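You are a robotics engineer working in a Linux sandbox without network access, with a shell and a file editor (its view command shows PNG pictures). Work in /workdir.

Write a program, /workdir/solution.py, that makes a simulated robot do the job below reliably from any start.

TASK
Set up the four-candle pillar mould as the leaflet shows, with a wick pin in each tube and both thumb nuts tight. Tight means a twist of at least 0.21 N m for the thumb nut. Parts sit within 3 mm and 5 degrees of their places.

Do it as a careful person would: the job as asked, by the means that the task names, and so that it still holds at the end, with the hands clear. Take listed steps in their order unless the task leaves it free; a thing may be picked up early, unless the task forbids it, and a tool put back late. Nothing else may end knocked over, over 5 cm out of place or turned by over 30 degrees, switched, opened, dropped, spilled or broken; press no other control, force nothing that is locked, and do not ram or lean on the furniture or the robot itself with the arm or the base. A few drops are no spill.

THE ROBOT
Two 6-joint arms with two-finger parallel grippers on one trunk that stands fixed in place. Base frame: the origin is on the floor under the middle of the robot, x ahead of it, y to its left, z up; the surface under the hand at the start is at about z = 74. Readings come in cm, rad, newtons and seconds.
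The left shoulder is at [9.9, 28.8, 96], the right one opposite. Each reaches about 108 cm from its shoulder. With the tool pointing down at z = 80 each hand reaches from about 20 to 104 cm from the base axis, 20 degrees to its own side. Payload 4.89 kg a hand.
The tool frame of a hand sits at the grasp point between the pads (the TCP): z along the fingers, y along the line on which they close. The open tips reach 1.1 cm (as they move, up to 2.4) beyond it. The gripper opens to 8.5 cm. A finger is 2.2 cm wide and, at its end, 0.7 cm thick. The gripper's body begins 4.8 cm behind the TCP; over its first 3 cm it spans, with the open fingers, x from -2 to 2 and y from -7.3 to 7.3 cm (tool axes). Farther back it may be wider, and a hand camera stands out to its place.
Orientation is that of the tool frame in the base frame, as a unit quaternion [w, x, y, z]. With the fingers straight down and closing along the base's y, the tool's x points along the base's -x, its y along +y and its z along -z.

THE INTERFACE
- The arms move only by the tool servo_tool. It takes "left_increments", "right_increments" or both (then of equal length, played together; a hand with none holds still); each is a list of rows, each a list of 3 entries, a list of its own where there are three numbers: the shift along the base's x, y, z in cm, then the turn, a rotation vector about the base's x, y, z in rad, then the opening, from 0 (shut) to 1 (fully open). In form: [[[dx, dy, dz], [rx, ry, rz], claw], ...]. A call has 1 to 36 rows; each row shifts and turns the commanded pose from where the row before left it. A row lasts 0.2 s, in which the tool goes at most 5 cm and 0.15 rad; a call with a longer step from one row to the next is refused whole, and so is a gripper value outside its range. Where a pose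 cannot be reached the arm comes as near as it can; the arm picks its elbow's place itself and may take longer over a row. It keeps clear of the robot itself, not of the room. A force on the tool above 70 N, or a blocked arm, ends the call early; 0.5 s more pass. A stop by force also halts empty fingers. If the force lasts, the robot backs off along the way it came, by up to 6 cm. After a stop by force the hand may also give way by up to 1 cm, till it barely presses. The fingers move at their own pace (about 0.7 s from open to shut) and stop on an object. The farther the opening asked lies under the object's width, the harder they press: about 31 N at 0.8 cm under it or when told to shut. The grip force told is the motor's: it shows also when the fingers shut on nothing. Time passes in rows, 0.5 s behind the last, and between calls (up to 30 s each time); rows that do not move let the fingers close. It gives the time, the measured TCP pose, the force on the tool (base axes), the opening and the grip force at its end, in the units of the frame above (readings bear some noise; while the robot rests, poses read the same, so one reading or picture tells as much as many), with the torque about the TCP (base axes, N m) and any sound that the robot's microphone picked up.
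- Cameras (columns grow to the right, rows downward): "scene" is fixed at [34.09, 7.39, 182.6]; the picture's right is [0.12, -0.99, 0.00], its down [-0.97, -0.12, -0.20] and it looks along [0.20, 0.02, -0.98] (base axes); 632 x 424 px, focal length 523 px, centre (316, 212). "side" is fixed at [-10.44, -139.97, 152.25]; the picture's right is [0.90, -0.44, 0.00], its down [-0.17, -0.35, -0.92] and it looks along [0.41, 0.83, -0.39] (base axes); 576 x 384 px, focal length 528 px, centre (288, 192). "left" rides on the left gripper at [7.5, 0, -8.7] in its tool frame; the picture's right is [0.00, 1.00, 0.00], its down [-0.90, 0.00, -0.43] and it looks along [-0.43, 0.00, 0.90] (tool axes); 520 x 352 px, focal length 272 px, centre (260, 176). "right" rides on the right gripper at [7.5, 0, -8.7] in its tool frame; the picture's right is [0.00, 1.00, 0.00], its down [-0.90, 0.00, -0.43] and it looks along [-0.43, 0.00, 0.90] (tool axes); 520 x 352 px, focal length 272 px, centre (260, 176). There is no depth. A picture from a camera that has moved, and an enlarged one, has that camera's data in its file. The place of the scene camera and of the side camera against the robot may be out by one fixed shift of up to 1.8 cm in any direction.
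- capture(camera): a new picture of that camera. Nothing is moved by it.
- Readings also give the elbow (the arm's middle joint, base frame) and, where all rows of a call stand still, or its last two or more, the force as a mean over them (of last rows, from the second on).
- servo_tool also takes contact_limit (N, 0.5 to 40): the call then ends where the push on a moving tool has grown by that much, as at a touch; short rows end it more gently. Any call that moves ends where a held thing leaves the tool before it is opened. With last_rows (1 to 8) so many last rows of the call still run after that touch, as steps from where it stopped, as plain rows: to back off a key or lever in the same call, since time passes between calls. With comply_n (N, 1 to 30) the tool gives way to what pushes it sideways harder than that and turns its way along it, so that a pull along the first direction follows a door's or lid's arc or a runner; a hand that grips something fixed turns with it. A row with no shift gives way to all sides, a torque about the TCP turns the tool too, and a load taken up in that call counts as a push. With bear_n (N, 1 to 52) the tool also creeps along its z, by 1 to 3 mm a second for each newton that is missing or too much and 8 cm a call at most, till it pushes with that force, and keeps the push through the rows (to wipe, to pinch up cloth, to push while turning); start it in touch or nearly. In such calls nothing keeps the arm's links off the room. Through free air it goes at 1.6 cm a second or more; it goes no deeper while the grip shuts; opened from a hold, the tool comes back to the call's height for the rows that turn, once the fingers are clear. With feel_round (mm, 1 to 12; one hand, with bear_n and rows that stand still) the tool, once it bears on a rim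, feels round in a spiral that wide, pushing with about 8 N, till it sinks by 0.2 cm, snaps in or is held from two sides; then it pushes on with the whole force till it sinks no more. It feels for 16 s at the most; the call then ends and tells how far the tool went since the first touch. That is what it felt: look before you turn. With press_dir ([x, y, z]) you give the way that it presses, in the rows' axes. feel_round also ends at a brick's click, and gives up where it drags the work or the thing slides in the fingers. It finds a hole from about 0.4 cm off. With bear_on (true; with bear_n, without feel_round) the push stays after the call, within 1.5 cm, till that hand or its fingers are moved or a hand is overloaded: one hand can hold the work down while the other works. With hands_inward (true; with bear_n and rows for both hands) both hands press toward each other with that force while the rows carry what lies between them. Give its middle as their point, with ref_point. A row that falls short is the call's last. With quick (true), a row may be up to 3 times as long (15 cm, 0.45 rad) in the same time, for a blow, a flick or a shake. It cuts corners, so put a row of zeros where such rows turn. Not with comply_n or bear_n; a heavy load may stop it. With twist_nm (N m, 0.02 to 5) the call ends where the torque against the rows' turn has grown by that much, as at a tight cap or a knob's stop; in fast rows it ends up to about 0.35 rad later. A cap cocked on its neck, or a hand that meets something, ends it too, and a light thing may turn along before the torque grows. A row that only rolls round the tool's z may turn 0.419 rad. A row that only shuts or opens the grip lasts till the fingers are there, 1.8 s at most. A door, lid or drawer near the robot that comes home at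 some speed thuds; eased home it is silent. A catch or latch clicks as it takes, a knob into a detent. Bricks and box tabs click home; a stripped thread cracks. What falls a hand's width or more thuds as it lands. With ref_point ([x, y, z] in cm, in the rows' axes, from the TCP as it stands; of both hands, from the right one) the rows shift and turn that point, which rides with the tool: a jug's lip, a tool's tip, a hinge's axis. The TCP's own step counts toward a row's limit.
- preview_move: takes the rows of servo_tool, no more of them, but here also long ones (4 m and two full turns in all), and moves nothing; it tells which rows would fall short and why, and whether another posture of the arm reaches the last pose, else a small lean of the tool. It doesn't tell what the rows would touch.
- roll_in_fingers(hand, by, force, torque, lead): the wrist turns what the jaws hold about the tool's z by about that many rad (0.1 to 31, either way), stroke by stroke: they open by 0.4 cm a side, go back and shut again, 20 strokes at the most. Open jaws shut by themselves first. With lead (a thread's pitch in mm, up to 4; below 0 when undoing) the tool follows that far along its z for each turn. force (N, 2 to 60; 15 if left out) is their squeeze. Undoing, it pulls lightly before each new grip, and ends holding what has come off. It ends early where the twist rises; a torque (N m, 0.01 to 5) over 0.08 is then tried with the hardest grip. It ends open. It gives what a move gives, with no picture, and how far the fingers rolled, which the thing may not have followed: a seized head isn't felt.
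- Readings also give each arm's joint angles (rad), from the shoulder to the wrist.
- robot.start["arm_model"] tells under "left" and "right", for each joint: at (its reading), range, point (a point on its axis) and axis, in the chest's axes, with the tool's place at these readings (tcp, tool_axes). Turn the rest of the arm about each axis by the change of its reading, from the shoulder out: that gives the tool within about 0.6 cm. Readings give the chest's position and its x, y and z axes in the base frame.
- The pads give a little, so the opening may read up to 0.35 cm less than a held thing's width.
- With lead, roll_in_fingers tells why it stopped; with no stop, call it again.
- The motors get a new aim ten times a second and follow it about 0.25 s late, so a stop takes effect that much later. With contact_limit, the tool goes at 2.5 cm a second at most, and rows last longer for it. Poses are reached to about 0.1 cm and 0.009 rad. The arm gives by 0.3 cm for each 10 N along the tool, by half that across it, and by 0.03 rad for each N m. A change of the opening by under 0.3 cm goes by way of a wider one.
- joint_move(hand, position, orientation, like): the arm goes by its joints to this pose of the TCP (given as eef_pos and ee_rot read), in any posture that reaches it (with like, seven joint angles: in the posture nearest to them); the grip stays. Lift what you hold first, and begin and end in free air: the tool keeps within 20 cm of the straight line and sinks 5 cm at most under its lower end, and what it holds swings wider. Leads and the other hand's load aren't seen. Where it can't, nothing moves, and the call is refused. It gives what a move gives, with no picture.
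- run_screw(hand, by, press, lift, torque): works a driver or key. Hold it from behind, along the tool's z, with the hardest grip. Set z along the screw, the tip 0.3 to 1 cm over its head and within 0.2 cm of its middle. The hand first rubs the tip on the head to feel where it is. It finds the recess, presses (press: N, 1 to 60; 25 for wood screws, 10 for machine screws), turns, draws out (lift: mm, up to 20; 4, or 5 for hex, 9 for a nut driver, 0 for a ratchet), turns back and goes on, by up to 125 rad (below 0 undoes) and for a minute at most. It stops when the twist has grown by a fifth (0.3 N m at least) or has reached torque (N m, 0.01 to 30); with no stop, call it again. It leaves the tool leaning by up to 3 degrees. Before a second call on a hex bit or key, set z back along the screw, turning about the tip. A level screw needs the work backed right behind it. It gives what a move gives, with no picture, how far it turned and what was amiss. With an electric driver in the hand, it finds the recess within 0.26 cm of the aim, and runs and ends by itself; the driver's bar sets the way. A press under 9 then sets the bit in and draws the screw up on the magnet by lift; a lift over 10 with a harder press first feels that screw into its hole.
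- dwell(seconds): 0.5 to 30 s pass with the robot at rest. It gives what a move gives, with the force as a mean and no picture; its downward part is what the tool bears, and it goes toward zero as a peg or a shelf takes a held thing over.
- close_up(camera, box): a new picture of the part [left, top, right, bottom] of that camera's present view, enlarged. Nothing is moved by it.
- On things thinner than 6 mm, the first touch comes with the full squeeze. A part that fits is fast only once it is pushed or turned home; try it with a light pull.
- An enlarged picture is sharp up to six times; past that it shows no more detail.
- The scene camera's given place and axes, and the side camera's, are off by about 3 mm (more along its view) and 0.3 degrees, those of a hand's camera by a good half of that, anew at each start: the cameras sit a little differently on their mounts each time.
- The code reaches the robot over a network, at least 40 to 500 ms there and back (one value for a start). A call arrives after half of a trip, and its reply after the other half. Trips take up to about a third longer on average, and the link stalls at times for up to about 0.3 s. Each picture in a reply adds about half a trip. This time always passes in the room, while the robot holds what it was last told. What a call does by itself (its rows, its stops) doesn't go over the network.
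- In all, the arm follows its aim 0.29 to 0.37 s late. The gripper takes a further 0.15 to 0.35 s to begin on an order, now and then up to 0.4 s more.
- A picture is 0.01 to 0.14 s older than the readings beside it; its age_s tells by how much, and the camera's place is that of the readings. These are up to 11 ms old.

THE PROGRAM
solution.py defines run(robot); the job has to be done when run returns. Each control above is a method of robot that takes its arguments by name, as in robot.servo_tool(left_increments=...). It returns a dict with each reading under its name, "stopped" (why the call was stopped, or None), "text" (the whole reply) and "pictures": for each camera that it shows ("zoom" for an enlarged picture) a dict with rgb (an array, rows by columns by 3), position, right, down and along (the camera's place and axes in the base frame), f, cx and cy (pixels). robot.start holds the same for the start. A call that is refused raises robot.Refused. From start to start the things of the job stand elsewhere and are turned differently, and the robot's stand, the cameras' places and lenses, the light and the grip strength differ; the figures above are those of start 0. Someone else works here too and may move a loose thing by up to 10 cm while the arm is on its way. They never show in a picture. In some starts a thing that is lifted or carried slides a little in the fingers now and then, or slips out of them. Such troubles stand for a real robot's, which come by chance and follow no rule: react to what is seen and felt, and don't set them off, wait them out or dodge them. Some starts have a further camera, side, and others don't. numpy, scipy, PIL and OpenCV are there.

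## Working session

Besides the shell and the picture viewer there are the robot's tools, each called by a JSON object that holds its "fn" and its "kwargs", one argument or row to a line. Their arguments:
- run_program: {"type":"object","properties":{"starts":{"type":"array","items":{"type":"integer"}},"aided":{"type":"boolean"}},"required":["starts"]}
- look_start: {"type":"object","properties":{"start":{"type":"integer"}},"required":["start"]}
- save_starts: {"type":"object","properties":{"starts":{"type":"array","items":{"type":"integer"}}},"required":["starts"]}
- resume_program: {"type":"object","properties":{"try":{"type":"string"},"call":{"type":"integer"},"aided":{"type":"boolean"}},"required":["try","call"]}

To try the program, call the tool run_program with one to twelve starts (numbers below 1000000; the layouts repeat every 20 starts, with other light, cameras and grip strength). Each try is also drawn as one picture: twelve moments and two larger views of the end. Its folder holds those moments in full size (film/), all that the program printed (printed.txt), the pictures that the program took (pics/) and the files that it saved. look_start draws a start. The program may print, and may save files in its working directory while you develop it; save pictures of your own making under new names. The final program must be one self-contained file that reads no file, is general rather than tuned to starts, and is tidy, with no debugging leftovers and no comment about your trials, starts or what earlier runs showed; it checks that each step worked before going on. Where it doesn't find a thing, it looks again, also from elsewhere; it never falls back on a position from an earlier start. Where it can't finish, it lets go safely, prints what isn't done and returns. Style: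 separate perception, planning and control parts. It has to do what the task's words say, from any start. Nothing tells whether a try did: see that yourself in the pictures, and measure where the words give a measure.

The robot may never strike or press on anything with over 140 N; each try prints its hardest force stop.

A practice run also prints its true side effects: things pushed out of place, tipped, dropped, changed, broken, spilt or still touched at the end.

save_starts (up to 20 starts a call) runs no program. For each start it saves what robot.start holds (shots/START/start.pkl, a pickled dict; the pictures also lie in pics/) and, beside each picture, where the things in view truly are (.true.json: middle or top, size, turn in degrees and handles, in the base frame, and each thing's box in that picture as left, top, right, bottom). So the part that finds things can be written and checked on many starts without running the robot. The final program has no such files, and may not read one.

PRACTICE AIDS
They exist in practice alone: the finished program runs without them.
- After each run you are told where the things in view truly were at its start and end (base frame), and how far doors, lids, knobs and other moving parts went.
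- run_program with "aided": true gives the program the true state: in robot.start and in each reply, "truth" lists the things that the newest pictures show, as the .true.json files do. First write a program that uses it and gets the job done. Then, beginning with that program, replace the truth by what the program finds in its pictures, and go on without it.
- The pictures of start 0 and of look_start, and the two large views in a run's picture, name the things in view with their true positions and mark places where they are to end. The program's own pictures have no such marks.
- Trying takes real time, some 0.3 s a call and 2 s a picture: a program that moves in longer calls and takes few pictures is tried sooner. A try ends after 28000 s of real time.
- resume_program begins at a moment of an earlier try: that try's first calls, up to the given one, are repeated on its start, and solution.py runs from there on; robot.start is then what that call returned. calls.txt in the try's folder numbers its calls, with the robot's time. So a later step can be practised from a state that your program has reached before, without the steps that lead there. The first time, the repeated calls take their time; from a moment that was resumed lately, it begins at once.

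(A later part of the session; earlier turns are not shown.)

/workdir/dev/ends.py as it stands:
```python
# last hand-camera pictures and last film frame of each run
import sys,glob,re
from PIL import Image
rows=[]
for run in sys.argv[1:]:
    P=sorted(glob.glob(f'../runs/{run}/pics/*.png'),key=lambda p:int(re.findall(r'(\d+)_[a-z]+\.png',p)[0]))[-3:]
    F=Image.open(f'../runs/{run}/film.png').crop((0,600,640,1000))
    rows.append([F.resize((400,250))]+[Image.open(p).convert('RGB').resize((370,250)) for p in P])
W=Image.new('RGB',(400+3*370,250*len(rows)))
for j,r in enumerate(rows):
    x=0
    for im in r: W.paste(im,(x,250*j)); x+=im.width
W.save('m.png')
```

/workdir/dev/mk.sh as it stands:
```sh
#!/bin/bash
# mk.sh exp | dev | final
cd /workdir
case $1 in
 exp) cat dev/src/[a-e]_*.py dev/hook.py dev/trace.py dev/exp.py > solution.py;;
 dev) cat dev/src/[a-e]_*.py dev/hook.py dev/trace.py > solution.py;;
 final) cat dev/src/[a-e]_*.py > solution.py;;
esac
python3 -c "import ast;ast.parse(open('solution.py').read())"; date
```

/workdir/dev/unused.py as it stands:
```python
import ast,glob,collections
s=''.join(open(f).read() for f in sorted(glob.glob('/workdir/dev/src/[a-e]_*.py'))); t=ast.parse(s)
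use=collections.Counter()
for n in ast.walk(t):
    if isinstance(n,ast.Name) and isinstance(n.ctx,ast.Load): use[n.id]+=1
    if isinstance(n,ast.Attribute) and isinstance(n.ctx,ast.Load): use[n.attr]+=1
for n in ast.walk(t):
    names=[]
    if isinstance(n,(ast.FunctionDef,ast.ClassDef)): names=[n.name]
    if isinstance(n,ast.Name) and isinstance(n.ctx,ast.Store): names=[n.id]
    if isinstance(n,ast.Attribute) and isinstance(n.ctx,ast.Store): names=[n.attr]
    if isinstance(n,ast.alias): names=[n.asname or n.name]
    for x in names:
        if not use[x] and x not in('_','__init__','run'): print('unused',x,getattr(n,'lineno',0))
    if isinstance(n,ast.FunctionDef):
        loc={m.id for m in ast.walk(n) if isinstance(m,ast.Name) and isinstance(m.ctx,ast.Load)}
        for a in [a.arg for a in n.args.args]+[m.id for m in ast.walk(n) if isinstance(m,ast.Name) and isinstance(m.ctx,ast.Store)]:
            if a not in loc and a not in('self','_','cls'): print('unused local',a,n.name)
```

```bash
cd /workdir/dev; wc -l src/*; cat src/e_*.py
```

```text
  315 src/a_model.py
  693 src/b_percept.py
  374 src/c_plan.py
  183 src/d_control.py
  463 src/e_job.py
 2028 total


class Job:
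    """The steps of the leaflet, each of them checked."""

    def __init__(self, robot):
        self.robot = robot
        self.arms = {side: Arm(robot, side) for side in ("right", "left")}
        self.shoulders = {side: arm.shoulder for side, arm in self.arms.items()}
        self.arm = self.arms["right"]
        self.bench = None
        self.focus = None
        self.tight = False

    # ---- taking turns and looking round -----------------------------------------------------

    def other(self, side):
        return self.arms["left" if side == "right" else "right"]

    def park(self, arm):
        pose = parking_pose(arm.shoulder, self.bench.base)
        if arm.pose.axis[2] > -0.45:
            arm.move(arm.pose.drawn_back(10), stride=2.0)
        if np.linalg.norm(arm.pose.position - pose.position) > 3:
            arm.travel(pose, FULL_GAP)

    def use(self, side):
        """Gives the work to this hand, with the other one out of the way."""
        self.park(self.other(side))
        self.arm = self.arms[side]

    def use_hand_for(self, poses, spare):
        """Changes hands if the one at work has too little reach to spare and the other has more."""
        self.use(max(self.arms, key=lambda side: 0.1 * (side == self.arm.side) + min(
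            [spare] + [spare_reach(self.shoulders[side], pose) for pose in poses])))

    def look_from(self, pose):
        arm = self.arm
        pose = pose.at_height(max(pose.position[2], aloft(pose, arm.held).position[2]))
        if self.bench:
            pose = off_the_wall(pose, self.bench.base)
        with suppress(OutOfReach):
            arm.travel(within_reach(arm.shoulder, pose, 1.2), None if arm.held else FULL_GAP)
        return arm.look()

    def first_look(self):
        """Finds the base with the right hand's camera."""
        views = (self.look_from(viewpoint(np.array([x, y, TABLE]), 47, 0, 0.1, 0.25))
                 for x, y in ((66, -10), (76, -25), (58, -20), (76, -5)))
        start = View(self.robot.start["pictures"]["right"], self.arm.gap)
        for view in chain([start], views):
            base = find_plate(view, BASE, view.open_view)
            if base.score > 0.6:
                return base
        raise Impasse("the base is nowhere to be seen")

    def survey(self):
        """Both cameras look at the base from several sides, to learn their mounts, and at the parts."""
        self.bench = bench = Bench(self.first_look())
        of_base, of_table = {}, {}
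        for side, outward in (("right", -1), ("left", 1)):
            self.use(side)
            centre = bench.base.at(BASE_TOP - TABLE)
            aside = centre + [-8, 33 * outward, 0]
            of_table[side] = [self.look_from(viewpoint(aside, 47, 0, 0.1, 0.25))]
            of_base[side] = [self.look_from(viewpoint(centre + [-2, 5 * outward, 0], 46, 0, 0.1, 0.2))]
            of_base[side] += [self.look_from(viewpoint(centre, distance, yaw * outward, tilt))
                              for yaw, tilt, distance in ((1.4, 0.15, 36), (0, 0, 28), (-1.4, 0.15, 36))]
        mounts, bench.base = calibrate(of_base, bench.base)
        for side, mount in mounts.items():
            self.arms[side].mount = mount
            for view in of_table[side] + of_base[side][:2]:
                view.remount(mount)
                bench.take_in(view)
        self.focus = bench.base.position

    def look_at_base(self):
        """Looks at the base from above, and seeks it anew if it isn't where it was."""
        bench = self.bench
        for distance, yaw in ((38, 0), (48, 0.8), (48, -0.8)):
            view = self.look_from(viewpoint(bench.base.position, distance, yaw, 0, 0.22))
            if bench.seek_base(view, self.arm.held):
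                return view
        raise Impasse("the base is nowhere to be seen")

    def check_base(self, view):
        """Tells whether the base is where it was; if not, it is found again."""
        unmoved = self.bench.follow_base(view, self.arm.held)
        if not unmoved:
            self.look_at_base()
        return unmoved

    def look_round(self, spot, kind, closer=False):
        """Looks at a spot from three sides for a part of this kind, standing or fallen."""
        bench, views = self.bench, []
        target = np.r_[spot[:2], max(spot[2], TABLE + 1.5)]
        poses = [viewpoint(target, 32, yaw, -0.2) for yaw in (0, 2.0, -2.0)]
        self.use_hand_for(poses, 1)
        for pose in poses:
            views.append(self.look_from(pose))
            bench.take_in(views[-1])
            if kind is not NUT:
                bench.take_in_home(views[-1], kind)
            if not bench.lacks(kind):
                return
        while kind is not TROUGH and bench.lacks(kind):
            part = find_stray(views, kind, bench.assembly() + bench.loose, target)
            if part is None:
                return
            if not closer and np.linalg.norm(part.middle - target) > 8:
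                return self.look_round(part.middle, kind, closer=True)
            bench.loose.append(part)

    def search(self, kind):
        """Looks for the missing parts of a kind: where something went wrong, then all over the table."""
        bench = self.bench
        view = self.look_at_base()
        bench.take_in(view)
        if kind is not NUT:
            bench.take_in_home(view, kind)
        spots = [np.r_[self.focus[:2], TABLE]]
        for grid in SEARCH_GRIDS:
            spots += sorted((bench.base.position + [x, y, 0] for x, y in product(*grid)),
                            key=lambda spot: flat_distance(spot, self.focus))
        for spot in spots:
            if not bench.lacks(kind):
                return
            self.look_round(spot, kind)
        if bench.lacks(kind):
            raise Impasse(f"a {kind.name} is nowhere to be found")

    # ---- taking a part and setting it aside -------------------------------------------------

    def take(self, grasp):
        """Goes down round a part, ready to stop at a touch, and shuts the fingers on it."""
        arm, kind = self.arm, grasp.part.kind
        arm.travel(aloft(grasp.pose), grasp.gap)
        if arm.feel_to(grasp.pose.shifted(0.1 * UP)):
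            if arm.pose.position[2] > grasp.pose.position[2] + 0.35:
                self.bench.bumps.append(tip_points(arm.pose, grasp.gap))
                raise Setback(f"the fingers met something on their way to the {kind.name}")
            arm.move(arm.pose.shifted(0.2 * UP))
        else:
            arm.settle(grasp.pose, 0.15)
        arm.set_jaws(0)
        if not arm.grips(kind) or arm.gap > grasp.width + 0.4:
            arm.set_jaws(grasp.gap)
            raise Setback(f"the fingers missed the {kind.name}")
        arm.held = in_fingers(grasp.part, arm.pose)
        self.bench.bumps.clear()

    def look_closely(self, grasp):
        """A standing part as it is seen from straight above or, failing that, from aslant."""
        bench, part = self.bench, grasp.part
        self.arm.travel(aloft(grasp.pose), FULL_GAP)
        aslant = (self.look_from(viewpoint(part.position, 32, yaw, -0.2)) for yaw in (0, 1.0, -1.0))
        for view in chain([self.arm.look()], aslant):
            seen = [other for other in bench.take_in(view)
                    if other.kind is part.kind and flat_distance(other.middle, part.middle) < 1.8]
            if seen:
                return seen[0]
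            if part not in bench.loose:
                break
        bench.forget(part)
        raise Setback(f"the {part.kind.name} isn't where it was")

    def pick(self, grasp):
        """Takes a standing part, after a close look at it."""
        arm, bench, kind = self.arm, self.bench, grasp.part.kind
        part = grasp.part if grasp.part.stray else self.look_closely(grasp)
        bench.forget(part)
        self.take(plan_grasp(part, bench.obstacles()))
        if kind in SEEN_IN_HAND:
            arm.held_as_seen = locate_held(arm.look(), arm.held)
            if arm.held_as_seen.score < 0.25:
                arm.release()
                raise Setback(f"the {kind.name} sits wrongly in the fingers")

    def draw_out(self, height):
        """Lifts the held part, but lets it go if it is stuck."""
        arm, name = self.arm, self.arm.held.kind.name
        if arm.feel_to(arm.pose.shifted(height * UP), force=12):
            arm.release()
            raise Setback(f"the {name} is stuck")

    def hand_over(self):
        """Passes the held part to the other hand, which takes it from its top."""
        giver, taker, kind = self.arm, self.other(self.arm.side), self.arm.held.kind
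        giving, taking = plan_handover(giver.held, giver.shoulder, self.bench.base)
        giver.travel(giving)
        taker.travel(taking.drawn_back(8), FULL_GAP)
        if taker.feel_to(taking):
            raise Setback("the hands touched each other")
        taker.settle(taking, 0.15)
        taker.set_jaws(0)
        if not taker.grips(kind):
            taker.set_jaws(FULL_GAP)
            raise Setback(f"the other hand missed the {kind.name}")
        taker.held, giver.held, self.arm = in_fingers(giver.load, taker.pose), None, taker
        giver.set_jaws(FULL_GAP)
        self.park(giver)

    def lower_to_table(self):
        """Lowers the held part at a free spot till it touches. Gives how much too early that was."""
        arm = self.arm
        arm.rise()
        poses = plan_set_down(arm.held, arm.gap, self.bench, self.shoulders, arm.side, arm.pose.position)
        pose = next(filter(arm.can_reach, poses[:30]), None)
        if pose is None:
            raise Impasse(f"there is no room to set the {arm.held.kind.name} down")
        arm.travel(aloft(pose, arm.held))
        if not arm.feel_to(pose.shifted(0.8 * UP)):
            arm.feel_to(pose.shifted(-0.8 * UP), 0.15, 3)
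        return arm.pose.position[2] - pose.position[2]

    def set_down(self):
        """Leaves the held part in the open, as upright as the grip allows.

        An early touch may be an unseen thing; if it comes at a second spot too, the part hangs low.
        """
        arm = self.arm
        if self.lower_to_table() > 1.5:
            self.bench.bumps.append(arm.load.surface())
            self.bench.take_in(self.look_from(aloft(arm.pose, arm.held)))
            self.lower_to_table()
        self.focus = arm.load.middle
        arm.release()
        self.bench.take_in(self.look_from(viewpoint(np.r_[self.focus[:2], TABLE], 32)))

    def move_aside(self, part):
        """Takes a part as it stands or lies and sets it down in the open."""
        bench = self.bench
        grasp = plan_grasp(part, bench.obstacles(part))
        rooms = {side: room_to_take(shoulder, grasp, bench.base)
                 for side, shoulder in self.shoulders.items()}
        if part.stands_on_table and not grasp.cramped and max(rooms.values()) > 0:
            self.use(max(rooms, key=rooms.get))
            self.pick(grasp)
            return self.set_down()
        options = plan_rescues(part, bench, self.shoulders)
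        bench.forget(part)
        if not options:
            raise Setback(f"the fingers can't get at the {part.kind.name}")
        side, grasp = options[0]
        blocker = in_the_way(grasp, bench)
        if blocker and blocker.stands_on_table:
            return self.move_aside(blocker)
        self.rescue(side, [grasp for hand, grasp in options if hand == side and grasp.room > -0.3])
        return self.set_down()

    def rescue(self, side, grasps):
        """Takes a part by the first of these grasps that the arm reaches, and lifts it clear."""
        self.use(side)
        self.arm.travel(aloft(Pose.of_tool(self.arm.pose.position)))
        grasp = next((grasp for grasp in grasps[:30] if self.arm.can_reach(grasp.pose)), None)
        if grasp is None:
            raise Setback("the fingers can't get at a part")
        self.take(grasp)
        self.draw_out(2.5)
        if upside_down(self.arm.held):
            self.hand_over()

    # ---- putting a part home ----------------------------------------------------------------

    def check_hold(self, view):
        """Takes note if the part has slid in the fingers. A pin is so long that any slant counts."""
        arm = self.arm
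        if arm.held.kind not in SEEN_IN_HAND:
            return
        before, seen = arm.held_as_seen, follow_held(view, arm.held_as_seen)
        if seen.score > 0.4 and seen.kind is PIN:
            arm.held = arm.held_as_seen = seen
        elif seen.score > 0.4 and np.linalg.norm(seen.middle - before.middle) > 0.3:
            arm.held, arm.held_as_seen = arm.held.relative_to(before).carried_by(seen), seen

    def lower(self, pose_at):
        """Lowers the held part from just over its place. Tells whether it went home."""
        arm, kind = self.arm, self.arm.held.kind
        end = pose_at(kind.seat - 0.3)
        end = end.at_height(max(end.position[2], PIN_TOP - PALM + 0.7))
        legs = [(pose_at(kind.entry - 0.7), 0.15), (end.shifted(UP), 0.3), (end, 0.15)]
        touched = any(arm.feel_to(goal, stride, 3) for goal, stride in legs
                      if goal.position[2] < arm.pose.position[2] - 0.1)
        if kind is NUT:
            return touched and self.start_thread()
        if not touched or self.press_home(end):
            return True
        if kind.places is SOCKETS:
            return False
        arm.feel_round()
        return self.press_home(end)

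    def press_home(self, end):
        """Pushes on a part that has entered but rubs. Tells whether it is then home."""
        arm, kind = self.arm, self.arm.held.kind
        if kind.seat + 0.3 < arm.load.position[2] < kind.entry - kind.lead_in:
            arm.feel_to(arm.pose.at_height(end.position[2]), 0.12, 12)
        return arm.load.position[2] < kind.seat + 0.4

    def start_thread(self):
        """Turns the held nut onto its stud. Tells whether a light pull then finds it fast."""
        arm = self.arm
        if arm.load.position[2] > NUT.entry - 0.3:
            arm.feel_round()
        arm.spin(3.0)
        return arm.feel_to(arm.pose.shifted(0.5 * UP), 0.1, 3)

    def insert(self, place):
        """Brings the held part to its place, starting over where it catches."""
        arm, bench, kind = self.arm, self.bench, self.arm.held.kind
        yaw = setting_yaw(kind, seated(kind, place, bench.base), bench.base, arm.pose.tool_angles[0])
        for nudge in ((0, 0), (0, 0), (0.12, 0.08), (-0.12, -0.08)):
            def pose_at(z):
                target = seated(kind, place, bench.base).at_height(z).shifted(np.r_[nudge, 0])
                return plan_setting(arm.held, target, yaw)

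            arm.carry(beside(pose_at(kind.entry), bench.base, arm.pose.position), bench)
            view = arm.look()
            self.check_hold(view)
            self.check_base(view)
            arm.travel(aloft(pose_at(kind.entry), arm.held))
            if not arm.feel_to(pose_at(kind.entry + 0.7)):
                if not self.check_base(arm.look()):
                    continue
                arm.settle(pose_at(kind.entry + 0.6), 0.15 if kind is SEAL else 0.07,
                           0.005 if kind is TROUGH else 0.015)
                if self.lower(pose_at):
                    return
            self.draw_out(max(kind.entry - arm.load.position[2], 0) + 0.7)
        raise Setback(f"the {kind.name} won't go home")

    def inspect(self, kind, place):
        """Looks at a place from above. Tells whether a part of this kind is home there."""
        bench = self.bench
        for yaw in (0, 0.9):
            view = self.look_from(aloft(Pose.of_tool(seated(kind, place, bench.base).position, yaw)))
            if self.check_base(view) and sits_home(view, seated(kind, place, bench.base)):
                bench.home.add((kind, place))
                bench.take_in(view)
                return True
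        return False

    def fit(self, move):
        kind = move.grasp.part.kind
        self.use(move.side)
        self.pick(move.grasp)
        self.insert(move.place)
        if kind is NUT:
            self.arm.held = None
            self.arm.roll(25, SNUG)
            self.bench.home.add((kind, move.place))
        else:
            self.arm.release()
            if not self.inspect(kind, move.place):
                raise Setback(f"the {kind.name} isn't seen at its place")

    def advance(self, kind):
        """Makes the next move toward having all parts of a kind home."""
        bench = self.bench
        self.use(self.arm.side)
        if self.arm.held:
            return self.set_down()
        if bench.lacks(kind):
            self.search(kind)
        if not bench.open_places(kind):
            return None
        strays = [part for part in bench.loose_of(kind) if part.stray]
        if strays and not strays[0].stands_on_table:
            return self.move_aside(strays[0])
        move = choose_move(bench, strays[:1] or bench.loose_of(kind), self.shoulders, self.arm.side)
        blocker = in_the_way(move.grasp, bench)
        if blocker or move.grasp.cramped or move.spare < 0:
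            return self.move_aside(blocker or move.grasp.part)
        return self.fit(move)

    # ---- tightening -------------------------------------------------------------------------

    def reach_for_nut(self, place):
        """Sets the open fingers round a nut that is on its thread."""
        def pose():
            return Pose.of_tool(seated(NUT, place, self.bench.base).at(0.6 + tip_reach(NUT.width)))

        self.use_hand_for([aloft(pose())], 1)
        self.check_base(self.look_from(aloft(pose())))
        self.arm.travel(aloft(pose()), NUT.width + 1.6)
        if self.arm.feel_to(pose()):
            raise Setback("the fingers met something on their way to a thumb nut")
        self.arm.settle(pose(), 0.07)

    def finds_tight(self, place):
        """Tells whether a nut is tight, and turns it on if it isn't."""
        self.reach_for_nut(place)
        tight = self.arm.bears_twist()
        if not tight:
            self.arm.roll(16, TIGHT)
        return tight

    def tighten(self):
        """Tightens the nuts by turns: one that is run down alone tips the trough over the outer tube."""
        first, second = sorted(STUDS, key=lambda place: flat_distance(
            seated(NUT, place, self.bench.base).position, self.arm.pose.position))
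        self.reach_for_nut(first)
        if self.arm.roll(16, SNUG) > 1:
            self.arm.roll(-2.5, TIGHT)
        in_a_row = 0
        for place in (second, first) * 5:
            in_a_row = in_a_row + 1 if self.finds_tight(place) else 0
            if in_a_row == 3:
                break
        else:
            raise Setback("the thumb nuts don't stay tight")
        for kind, place in ((NUT, second), (NUT, first), (TROUGH, 0.0)):
            if not self.inspect(kind, place):
                raise Setback(f"the {kind.name} isn't seen at its seat")
        self.tight = True

    # ---- the whole job ----------------------------------------------------------------------

    def persist(self, step, done, tries):
        """Repeats a step till its aim is reached, starting afresh after each setback."""
        for _ in range(tries):
            if done():
                return
            try:
                step()
            except (Setback, self.robot.Refused) as setback:
                print(f"Trying again: {setback}.")
                self.focus = self.arm.pose.position
        if not done():
            raise Impasse("too many steps went wrong")

    def work(self):
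        self.persist(self.survey, lambda: self.focus is not None, 3)
        for kind in LEAFLET_ORDER:
            self.persist(lambda: self.advance(kind), lambda: not self.bench.open_places(kind),
                         len(kind.places) + 14)
        self.persist(self.tighten, lambda: self.tight, 3)

    def leave(self):
        """Sets down what is still in the hand, and draws both hands back."""
        for step in (lambda: self.use(self.arm.side), lambda: self.arm.held and self.set_down(),
                     lambda: self.park(self.arm)):
            try:
                step()
            except (Setback, Impasse, self.robot.Refused) as trouble:
                print(f"While leaving off: {trouble}.")

    def not_done(self):
        counts = {kind: len(self.bench.open_places(kind) if self.bench else kind.places)
                  for kind in LEAFLET_ORDER}
        return ([f"{count} x {kind.name}" for kind, count in counts.items() if count]
                + ([] if self.tight else ["tightening the thumb nuts"]))


def run(robot):
    job = Job(robot)
    try:
        job.work()
        print(f"Done: all parts are home, and both thumb nuts bear {TIGHT} N m.")
    except Impasse as impasse:
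        print(f"Stopping: {impasse}. Not done: {', '.join(job.not_done())}.")
    if job.bench:
        job.leave()
```

```bash
cd /workdir/dev; nproc; (time python3 fake.py 0.01 0 3 7 12 2>&1 | tail -30); python3 unused.py; awk 'length>105' src/*.py
```

```text
2
Trying again: the wick pin slipped out of the fingers.
   set down wick pin slant 87 [ -0. -22.   0.] h -0.1
   set down wick pin slant 87 [-90.  -7.   0.] h -0.1
   set down wick pin slant 87 [-90.  -7.   0.] h -0.1
   set down wick pin slant 87 [-90.  -7.   0.] h -0.1
   set down wick pin slant 87 [-0.  7. -0.] h -0.1
   set down wick pin slant 87 [0. 7. 0.] h -0.1
   set down wick pin slant 12 [-60.  60.   0.] h -0.1
Trying again: the tube slipped out of the fingers.
Done: all parts are home, and both thumb nuts bear 0.32 N m.
== layout 3 home 17 calls 454 t 1199 real 13
Trying again: the wick pin slipped out of the fingers.
Trying again: the wick pin slipped out of the fingers.
   set down wick pin slant 87 [-90. -30.   0.] h -0.1
   set down wick pin slant 12 [90. 60. -0.] h -0.1
Trying again: the wick pin slipped out of the fingers.
   set down wick pin slant 12 [90. 60. -0.] h -0.1
Done: all parts are home, and both thumb nuts bear 0.32 N m.
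== layout 7 home 17 calls 392 t 1024 real 9
Trying again: the wick pin slipped out of the fingers.
Trying again: the seal slipped out of the fingers.
Trying again: the seal slipped out of the fingers.
   handover seal [-0.     0.     1.277] [-90.  68.  -0.] [ -0.   0. -68.]
   set down seal slant 8 [ -0. -38.   0.] h 0.8
Trying again: the tube slipped out of the fingers.
Trying again: the tube slipped out of the fingers.
   set down tube slant 180 [60. 60. -0.] h -0.1
   set down spacer sleeve slant 0 [ -0. -15.  -0.] h -0.1
Done: all parts are home, and both thumb nuts bear 0.32 N m.
== layout 12 home 17 calls 420 t 1081 real 13
real	0m45.683s
user	0m44.412s
sys	0m0.092s
```

```bash
cd /workdir/dev; ./mk.sh dev; df -h /workdir | tail -1; python3 ends.py 027_start301 027_start422 027_start547 027_start668 027_start790 027_start811
```

```text
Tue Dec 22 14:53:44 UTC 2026
/dev/vda        252G  3.1G   79G   4% /
```

View /workdir/dev/m.png

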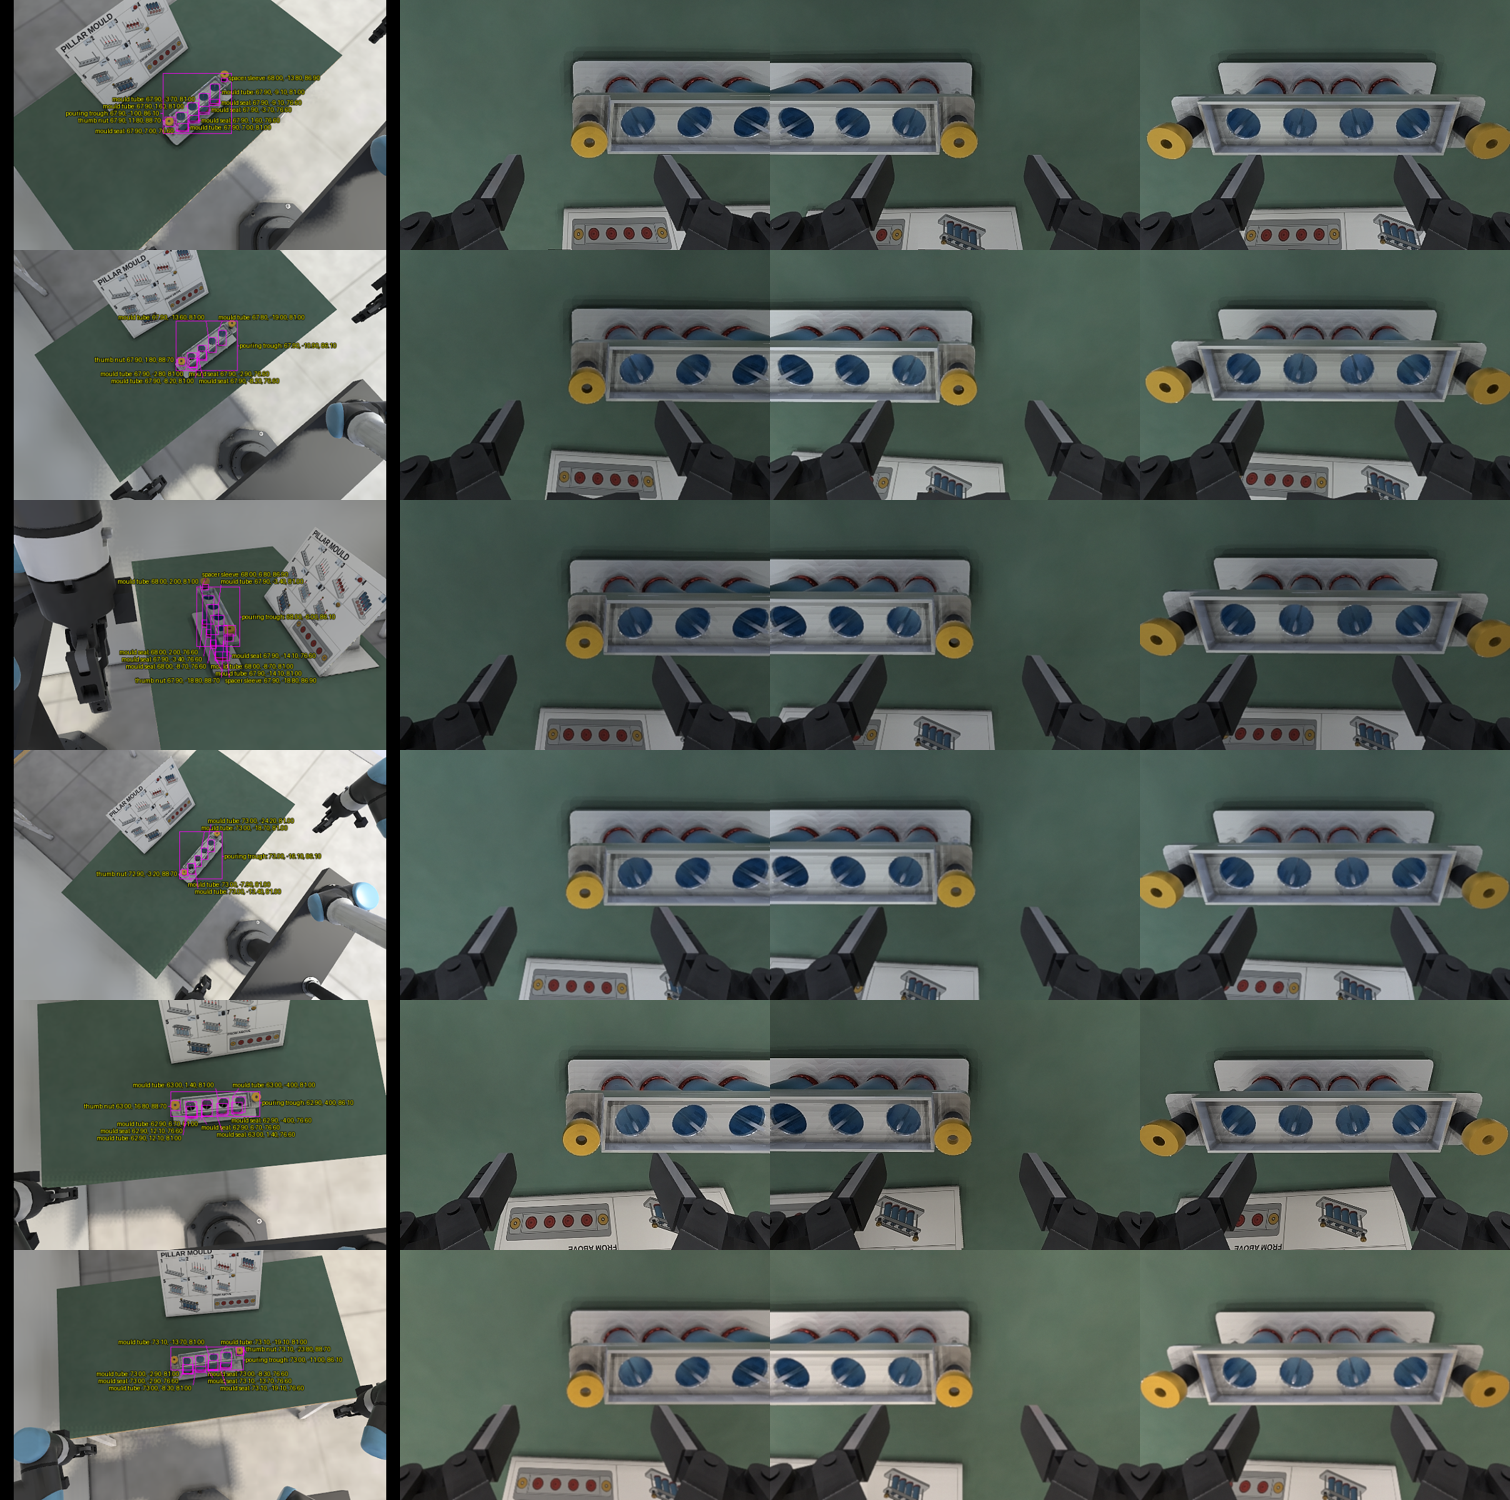

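{"fn": "run_program", "kwargs": {
  "starts": [1412,1501,1523,1545,1566,1584,1613,1637]
}}

```text
start 1412: the program ran to its end; ended at 1397 s after 485 calls; force stops 0; side effects: none; picture: runs/028_start1412/film.png
truly, at the start (base frame, cm): wick pin middle [65.7, 29.4, 80.6], turned -93.0 degrees; mould seal middle [60.5, 41.9, 75.0], turned -23.0 degrees; mould tube middle [61.9, -18.6, 78.5], turned -7.0 degrees; wick pin middle [73.2, 12.0, 80.6], turned -98.0 degrees; mould seal middle [56.7, 2.8, 75.0], turned -164.0 degrees; mould tube middle [64.2, -34.7, 78.5], turned -62.0 degrees; wick pin middle [55.3, 10.9, 80.6], turned -92.0 degrees; mould seal middle [57.2, 18.2, 75.0], turned -108.0 degrees; mould tube middle [80.3, -26.1, 78.5], turned -103.0 degrees; wick pin middle [69.7, 18.8, 80.6], turned -75.0 degrees; mould seal middle [81.4, 38.0, 75.0], turned -120.0 degrees; mould tube middle [88.1, -36.3, 78.5], turned 80.0 degrees; pouring trough middle [89.2, -4.7, 75.1], turned -94.0 degrees; spacer sleeve middle [63.8, -8.1, 75.0], turned 151.0 degrees; spacer sleeve middle [65.3, -1.3, 75.0], turned -29.0 degrees; thumb nut middle [56.7, -36.4, 74.8], turned 47.0 degrees
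truly, at the end (base frame, cm): wick pin middle [72.9, 2.1, 81.3], turned -57.0 degrees; mould seal middle [72.9, 2.1, 76.6], turned -122.0 degrees; mould tube middle [72.9, -14.1, 81.0], turned 80.0 degrees; wick pin middle [73.0, -3.3, 81.3], turned -52.0 degrees; mould seal middle [72.9, -8.7, 76.6], turned -33.0 degrees; mould tube middle [73.0, -3.3, 81.0], turned -152.0 degrees; wick pin middle [72.9, -14.1, 81.3], turned -130.0 degrees; mould seal middle [72.9, -14.1, 76.6], turned -16.0 degrees; mould tube middle [72.9, -8.7, 81.0], turned -13.0 degrees; wick pin middle [72.9, -8.7, 81.3], turned -83.0 degrees; mould seal middle [73.0, -3.3, 76.6], turned 148.0 degrees; mould tube middle [73.0, 2.1, 81.0], turned -10.0 degrees; pouring trough middle [73.0, -6.0, 86.1], turned -90.0 degrees; spacer sleeve middle [72.9, -18.8, 86.9], turned -98.0 degrees; spacer sleeve middle [72.9, 6.8, 86.9], turned -119.0 degrees; thumb nut middle [72.9, 6.8, 88.7], turned 169.0 degrees
Trying again: the seal slipped out of the fingers.
Trying again: the thumb nut slipped out of the fingers.
Done: all parts are home, and both thumb nuts bear 0.32 N m.

start 1501: the program ran to its end; ended at 1354 s after 436 calls; force stops 0; side effects: none; picture: runs/028_start1501/film.png
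truly, at the start (base frame, cm): wick pin middle [63.0, 27.5, 80.6], turned -103.0 degrees; mould seal middle [70.5, 28.9, 75.0], turned -76.0 degrees; mould tube middle [86.9, -6.7, 78.5], turned 79.0 degrees; wick pin middle [62.1, 23.0, 80.6], turned -114.0 degrees; mould seal middle [80.7, 42.6, 75.0], turned -114.0 degrees; mould tube middle [79.3, -28.3, 78.5], turned -111.0 degrees; wick pin middle [62.4, 18.5, 80.6], turned -70.0 degrees; mould seal middle [79.9, 24.1, 75.0], turned -29.0 degrees; mould tube middle [56.9, -16.4, 78.5], turned 148.0 degrees; wick pin middle [59.0, 5.0, 80.6], turned -113.0 degrees; mould seal middle [54.9, -5.8, 75.0], turned 118.0 degrees; mould tube middle [68.7, -31.9, 78.5], turned 37.0 degrees; pouring trough middle [78.4, 0.7, 75.1], turned -85.0 degrees; spacer sleeve middle [52.2, 15.3, 75.0], turned 158.0 degrees; spacer sleeve middle [65.5, -20.6, 75.0], turned -56.0 degrees; thumb nut middle [48.2, -29.9, 74.8], turned 82.0 degrees
truly, at the end (base frame, cm): wick pin middle [67.9, 7.0, 81.3], turned -73.0 degrees; mould seal middle [68.0, 1.7, 76.6], turned -169.0 degrees; mould tube middle [67.9, 7.1, 81.0], turned -11.0 degrees; wick pin middle [67.9, 1.7, 81.3], turned -102.0 degrees; mould seal middle [67.9, 7.1, 76.6], turned 156.0 degrees; mould tube middle [67.9, -3.7, 81.0], turned -21.0 degrees; wick pin middle [67.9, -3.8, 81.3], turned -82.0 degrees; mould seal middle [67.9, -3.8, 76.6], turned 58.0 degrees; mould tube middle [68.0, -9.1, 81.0], turned -122.0 degrees; wick pin middle [67.9, -9.1, 81.3], turned -150.0 degrees; mould seal middle [67.9, -9.1, 76.6], turned -148.0 degrees; mould tube middle [67.9, 1.7, 81.0], turned -53.0 degrees; pouring trough middle [67.9, -1.0, 86.1], turned -90.0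 degrees; spacer sleeve middle [67.9, 11.7, 86.9], turned 68.0 degrees; spacer sleeve middle [68.0, -13.8, 86.9], turned 4.0 degrees; thumb nut middle [67.9, 11.8, 88.7], turned 140.0 degrees
Done: all parts are home, and both thumb nuts bear 0.32 N m.

start 1523: the program ran to its end; ended at 11 s after 8 calls; force stops 0; side effects: none; picture: runs/028_start1523/film.png
truly, at the start (base frame, cm): wick pin middle [50.5, 28.0, 80.6], turned -108.0 degrees; mould seal middle [73.0, 38.5, 75.0], turned -33.0 degrees; mould tube middle [55.6, -7.1, 78.5], turned -127.0 degrees; wick pin middle [49.7, 22.7, 80.6], turned -114.0 degrees; mould seal middle [64.0, 20.9, 75.0], turned 112.0 degrees; mould tube middle [52.8, -36.4, 78.5], turned -160.0 degrees; wick pin middle [60.0, 14.5, 80.6], turned -102.0 degrees; mould seal middle [84.6, 16.9, 75.0], turned 82.0 degrees; mould tube middle [57.7, -24.2, 78.5], turned 87.0 degrees; wick pin middle [60.1, 3.4, 80.6], turned -105.0 degrees; mould seal middle [53.5, 8.0, 75.0], turned -86.0 degrees; mould tube middle [81.5, -24.6, 78.5], turned -46.0 degrees; pouring trough middle [81.7, -3.9, 75.1], turned -72.0 degrees; spacer sleeve middle [69.2, -32.8, 75.0], turned 175.0 degrees; spacer sleeve middle [51.7, -49.0, 75.0], turned 34.0 degrees; thumb nut middle [50.4, -20.2, 74.8], turned 174.0 degrees
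truly, at the end (base frame, cm): wick pin middle [50.5, 28.0, 80.6], turned -108.0 degrees; mould seal middle [73.0, 38.5, 75.0], turned -33.0 degrees; mould tube middle [55.6, -7.1, 78.5], turned -127.0 degrees; wick pin middle [49.7, 22.7, 80.6], turned -114.0 degrees; mould seal middle [64.0, 20.9, 75.0], turned 112.0 degrees; mould tube middle [52.8, -36.4, 78.5], turned -160.0 degrees; wick pin middle [60.0, 14.5, 80.6], turned -102.0 degrees; mould seal middle [84.6, 16.9, 75.0], turned 82.0 degrees; mould tube middle [57.7, -24.2, 78.5], turned 87.0 degrees; wick pin middle [60.1, 3.4, 80.6], turned -105.0 degrees; mould seal middle [53.5, 8.0, 75.0], turned -86.0 degrees; mould tube middle [81.5, -24.6, 78.5], turned -46.0 degrees; pouring trough middle [81.7, -3.9, 75.1], turned -72.0 degrees; spacer sleeve middle [69.2, -32.8, 75.0], turned 175.0 degrees; spacer sleeve middle [51.7, -49.0, 75.0], turned 34.0 degrees; thumb nut middle [50.4, -20.2, 74.8], turned 174.0 degrees
Stopping: the base is nowhere to be seen. Not done: 4 x wick pin, 4 x seal, 4 x tube, 1 x pouring trough, 2 x spacer sleeve, 2 x thumb nut, tightening the thumb nuts.

start 1545: the program ran to its end; ended at 1581 s after 500 calls; force stops 0; side effects: none; picture: runs/028_start1545/film.png
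truly, at the start (base frame, cm): wick pin middle [69.3, 37.1, 80.6], turned -88.0 degrees; mould seal middle [53.2, 9.9, 75.0], turned 23.0 degrees; mould tube middle [61.6, -7.4, 78.5], turned 59.0 degrees; wick pin middle [68.9, 27.8, 80.6], turned -62.0 degrees; mould seal middle [64.0, 9.8, 75.0], turned 166.0 degrees; mould tube middle [61.2, -0.2, 78.5], turned 147.0 degrees; wick pin middle [70.6, 32.6, 80.6], turned -102.0 degrees; mould seal middle [89.8, 31.8, 75.0], turned -71.0 degrees; mould tube middle [66.5, -20.3, 78.5], turned 115.0 degrees; wick pin middle [57.2, 18.1, 80.6], turned -98.0 degrees; mould seal middle [90.7, 22.3, 75.0], turned -93.0 degrees; mould tube middle [71.9, -37.1, 78.5], turned -13.0 degrees; pouring trough middle [86.6, 3.2, 75.1], turned 93.0 degrees; spacer sleeve middle [60.7, -30.0, 75.0], turned 169.0 degrees; spacer sleeve middle [75.8, -21.9, 75.0], turned -166.0 degrees; thumb nut middle [63.7, -14.3, 74.8], turned -177.0 degrees
truly, at the end (base frame, cm): wick pin middle [72.9, 12.1, 81.3], turned -51.0 degrees; mould seal middle [73.0, 6.7, 76.6], turned -67.0 degrees; mould tube middle [73.0, 1.4, 81.0], turned 148.0 degrees; wick pin middle [72.9, 1.4, 81.3], turned -76.0 degrees; mould seal middle [72.9, -4.1, 76.6], turned -101.0 degrees; mould tube middle [73.0, -4.1, 81.0], turned -92.0 degrees; wick pin middle [73.0, 6.7, 81.3], turned -97.0 degrees; mould seal middle [72.9, 12.1, 76.6], turned -163.0 degrees; mould tube middle [73.0, 6.7, 81.0], turned 25.0 degrees; wick pin middle [72.9, -4.1, 81.3], turned -145.0 degrees; mould seal middle [73.0, 1.3, 76.6], turned -6.0 degrees; mould tube middle [72.9, 12.1, 81.0], turned -103.0 degrees; pouring trough middle [73.0, 4.0, 86.1], turned 90.0 degrees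; spacer sleeve middle [72.9, -8.8, 86.9], turned -102.0 degrees; spacer sleeve middle [73.0, 16.8, 86.9], turned 105.0 degrees; thumb nut middle [72.9, -8.8, 88.7], turned -156.0 degrees
Done: all parts are home, and both thumb nuts bear 0.32 N m.

start 1566: the program ran to its end; ended at 12 s after 8 calls; force stops 0; side effects: none; picture: runs/028_start1566/film.png
truly, at the start (base frame, cm): wick pin middle [57.3, 30.1, 80.6], turned -52.0 degrees; mould seal middle [74.0, 20.3, 75.0], turned -19.0 degrees; mould tube middle [59.9, -25.6, 78.5], turned 76.0 degrees; wick pin middle [61.8, 12.6, 80.6], turned -103.0 degrees; mould seal middle [64.7, 25.6, 75.0], turned 17.0 degrees; mould tube middle [57.1, -4.5, 78.5], turned 139.0 degrees; wick pin middle [52.6, 20.8, 80.6], turned -87.0 degrees; mould seal middle [60.3, 38.5, 75.0], turned 31.0 degrees; mould tube middle [68.5, -30.2, 78.5], turned 7.0 degrees; wick pin middle [55.8, 14.3, 80.6], turned -69.0 degrees; mould seal middle [49.6, 7.7, 75.0], turned -65.0 degrees; mould tube middle [62.9, -53.0, 78.5], turned -55.0 degrees; pouring trough middle [81.8, -9.1, 75.1], turned 104.0 degrees; spacer sleeve middle [50.4, -20.6, 75.0], turned 73.0 degrees; spacer sleeve middle [56.0, 8.0, 75.0], turned 56.0 degrees; thumb nut middle [54.9, -13.1, 74.8], turned 76.0 degrees
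truly, at the end (base frame, cm): wick pin middle [57.3, 30.1, 80.6], turned -52.0 degrees; mould seal middle [74.0, 20.3, 75.0], turned -19.0 degrees; mould tube middle [59.9, -25.6, 78.5], turned 76.0 degrees; wick pin middle [61.8, 12.6, 80.6], turned -103.0 degrees; mould seal middle [64.7, 25.6, 75.0], turned 17.0 degrees; mould tube middle [57.1, -4.5, 78.5], turned 139.0 degrees; wick pin middle [52.6, 20.8, 80.6], turned -87.0 degrees; mould seal middle [60.3, 38.5, 75.0], turned 31.0 degrees; mould tube middle [68.5, -30.2, 78.5], turned 7.0 degrees; wick pin middle [55.8, 14.3, 80.6], turned -69.0 degrees; mould seal middle [49.6, 7.7, 75.0], turned -65.0 degrees; mould tube middle [62.9, -53.0, 78.5], turned -55.0 degrees; pouring trough middle [81.8, -9.1, 75.1], turned 104.0 degrees; spacer sleeve middle [50.4, -20.6, 75.0], turned 73.0 degrees; spacer sleeve middle [56.0, 8.0, 75.0], turned 56.0 degrees; thumb nut middle [54.9, -13.1, 74.8], turned 76.0 degrees
Stopping: the base is nowhere to be seen. Not done: 4 x wick pin, 4 x seal, 4 x tube, 1 x pouring trough, 2 x spacer sleeve, 2 x thumb nut, tightening the thumb nuts.

start 1584: the program ran to its end; ended at 1361 s after 446 calls; force stops 0; side effects: none; picture: runs/028_start1584/film.png
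truly, at the start (base frame, cm): wick pin middle [65.9, 25.8, 80.6], turned -95.0 degrees; mould seal middle [71.3, 33.5, 75.0], turned -10.0 degrees; mould tube middle [62.4, -31.8, 78.5], turned 17.0 degrees; wick pin middle [54.8, 15.1, 80.6], turned -118.0 degrees; mould seal middle [61.6, 8.2, 75.0], turned -3.0 degrees; mould tube middle [83.6, -40.9, 78.5], turned -154.0 degrees; wick pin middle [62.9, 16.0, 80.6], turned -53.0 degrees; mould seal middle [58.6, 39.1, 75.0], turned -113.0 degrees; mould tube middle [58.5, -53.0, 78.5], turned 111.0 degrees; wick pin middle [68.1, 12.8, 80.6], turned -89.0 degrees; mould seal middle [76.9, 18.6, 75.0], turned 8.0 degrees; mould tube middle [88.2, -25.1, 78.5], turned 67.0 degrees; pouring trough middle [88.0, -3.6, 75.1], turned 92.0 degrees; spacer sleeve middle [62.4, -13.7, 75.0], turned -70.0 degrees; spacer sleeve middle [61.3, -0.7, 75.0], turned 68.0 degrees; thumb nut middle [59.2, -22.2, 74.8], turned 26.0 degrees
truly, at the end (base frame, cm): wick pin middle [73.1, -8.7, 81.3], turned -109.0 degrees; mould seal middle [73.0, -3.3, 76.6], turned -105.0 degrees; mould tube middle [73.1, -14.2, 81.0], turned 106.0 degrees; wick pin middle [73.1, 2.1, 81.3], turned -80.0 degrees; mould seal middle [73.1, -14.2, 76.6], turned 89.0 degrees; mould tube middle [73.1, -3.3, 81.0], turned 116.0 degrees; wick pin middle [73.0, -14.2, 81.3], turned -103.0 degrees; mould seal middle [73.1, 2.1, 76.6], turned 163.0 degrees; mould tube middle [73.1, 2.1, 81.0], turned 21.0 degrees; wick pin middle [73.0, -3.3, 81.3], turned -76.0 degrees; mould seal middle [73.1, -8.8, 76.6], turned 101.0 degrees; mould tube middle [73.1, -8.8, 81.0], turned 157.0 degrees; pouring trough middle [73.1, -6.0, 86.1], turned 90.0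 degrees; spacer sleeve middle [73.1, -18.8, 86.9], turned 19.0 degrees; spacer sleeve middle [73.1, 6.8, 86.9], turned -22.0 degrees; thumb nut middle [73.0, -18.8, 88.7], turned 44.0 degrees
Done: all parts are home, and both thumb nuts bear 0.32 N m.

start 1613: the program ran to its end; ended at 1319 s after 449 calls; force stops 0; side effects: none; picture: runs/028_start1613/film.png
truly, at the start (base frame, cm): wick pin middle [56.6, 25.8, 80.6], turned -72.0 degrees; mould seal middle [52.9, -13.5, 75.0], turned 139.0 degrees; mould tube middle [65.8, -31.7, 78.5], turned 98.0 degrees; wick pin middle [63.1, 10.3, 80.6], turned -77.0 degrees; mould seal middle [73.8, 13.8, 75.0], turned -168.0 degrees; mould tube middle [52.7, -31.0, 78.5], turned -95.0 degrees; wick pin middle [63.0, 18.2, 80.6], turned -54.0 degrees; mould seal middle [54.0, 32.8, 75.0], turned 69.0 degrees; mould tube middle [84.4, -34.5, 78.5], turned 22.0 degrees; wick pin middle [52.9, 5.7, 80.6], turned -64.0 degrees; mould seal middle [54.1, 12.1, 75.0], turned -171.0 degrees; mould tube middle [87.7, -8.3, 78.5], turned 94.0 degrees; pouring trough middle [79.4, -10.0, 75.1], turned -94.0 degrees; spacer sleeve middle [63.6, -37.9, 75.0], turned -46.0 degrees; spacer sleeve middle [76.2, -32.6, 75.0], turned -115.0 degrees; thumb nut middle [56.1, -21.4, 74.8], turned 147.0 degrees
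truly, at the end (base frame, cm): wick pin middle [67.9, -2.9, 81.3], turned -34.0 degrees; mould seal middle [68.0, -19.1, 76.6], turned -130.0 degrees; mould tube middle [68.0, -19.1, 81.0], turned 172.0 degrees; wick pin middle [67.9, -13.7, 81.3], turned -83.0 degrees; mould seal middle [68.0, -8.3, 76.6], turned 102.0 degrees; mould tube middle [67.9, -13.6, 81.0], turned -6.0 degrees; wick pin middle [67.9, -8.3, 81.3], turned -47.0 degrees; mould seal middle [67.9, -2.9, 76.6], turned -20.0 degrees; mould tube middle [68.0, -8.3, 81.0], turned -69.0 degrees; wick pin middle [68.0, -19.1, 81.3], turned -99.0 degrees; mould seal middle [67.9, -13.6, 76.6], turned -77.0 degrees; mould tube middle [68.0, -2.9, 81.0], turned 5.0 degrees; pouring trough middle [67.9, -11.0, 86.1], turned -90.0 degrees; spacer sleeve middle [67.9, 1.8, 86.9], turned -135.0 degrees; spacer sleeve middle [67.9, -23.8, 86.9], turned -25.0 degrees; thumb nut middle [68.0, -23.8, 88.7], turned 155.0 degrees
Done: all parts are home, and both thumb nuts bear 0.32 N m.

start 1637: the program ran to its end; ended at 1509 s after 556 calls; force stops 0; side effects: none; picture: runs/028_start1637/film.png
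truly, at the start (base frame, cm): wick pin middle [51.4, 34.2, 80.6], turned -92.0 degrees; mould seal middle [78.5, 40.0, 75.0], turned -40.0 degrees; mould tube middle [60.2, -24.3, 78.5], turned -36.0 degrees; wick pin middle [60.8, 21.2, 80.6], turned -53.0 degrees; mould seal middle [52.7, 3.2, 75.0], turned 68.0 degrees; mould tube middle [62.3, -32.9, 78.5], turned -56.0 degrees; wick pin middle [56.9, 10.3, 80.6], turned -102.0 degrees; mould seal middle [58.2, 35.3, 75.0], turned -20.0 degrees; mould tube middle [88.5, -15.7, 78.5], turned -16.0 degrees; wick pin middle [60.7, 4.3, 80.6], turned -92.0 degrees; mould seal middle [86.3, 3.4, 75.0], turned 82.0 degrees; mould tube middle [49.3, -18.7, 78.5], turned 133.0 degrees; pouring trough middle [77.8, 1.6, 75.1], turned -94.0 degrees; spacer sleeve middle [54.2, -5.1, 75.0], turned 74.0 degrees; spacer sleeve middle [80.1, -20.0, 75.0], turned -130.0 degrees; thumb nut middle [76.0, -41.1, 74.8], turned -137.0 degrees
truly, at the end (base frame, cm): wick pin middle [68.0, 7.1, 81.3], turned -57.0 degrees; mould seal middle [68.0, 1.7, 76.6], turned -127.0 degrees; mould tube middle [68.0, -9.1, 81.0], turned 55.0 degrees; wick pin middle [68.0, 1.7, 81.3], turned -53.0 degrees; mould seal middle [68.0, -9.1, 76.6], turned 160.0 degrees; mould tube middle [68.0, 7.1, 81.0], turned 121.0 degrees; wick pin middle [67.9, -3.7, 81.3], turned -121.0 degrees; mould seal middle [68.0, -3.7, 76.6], turned 75.0 degrees; mould tube middle [68.0, 1.7, 81.0], turned -105.0 degrees; wick pin middle [67.9, -9.1, 81.3], turned -130.0 degrees; mould seal middle [68.0, 7.0, 76.6], turned -13.0 degrees; mould tube middle [68.0, -3.7, 81.0], turned -138.0 degrees; pouring trough middle [68.0, -1.0, 86.1], turned -90.0 degrees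; spacer sleeve middle [68.0, 11.8, 86.9], turned -40.0 degrees; spacer sleeve middle [67.9, -13.8, 86.9], turned -41.0 degrees; thumb nut middle [68.0, 11.8, 88.7], turned -20.0 degrees
Trying again: the tube slipped out of the fingers.
Trying again: the tube slipped out of the fingers.
Trying again: the spacer sleeve slipped out of the fingers.
Trying again: the thumb nut slipped out of the fingers.
Done: all parts are home, and both thumb nuts bear 0.32 N m.
```

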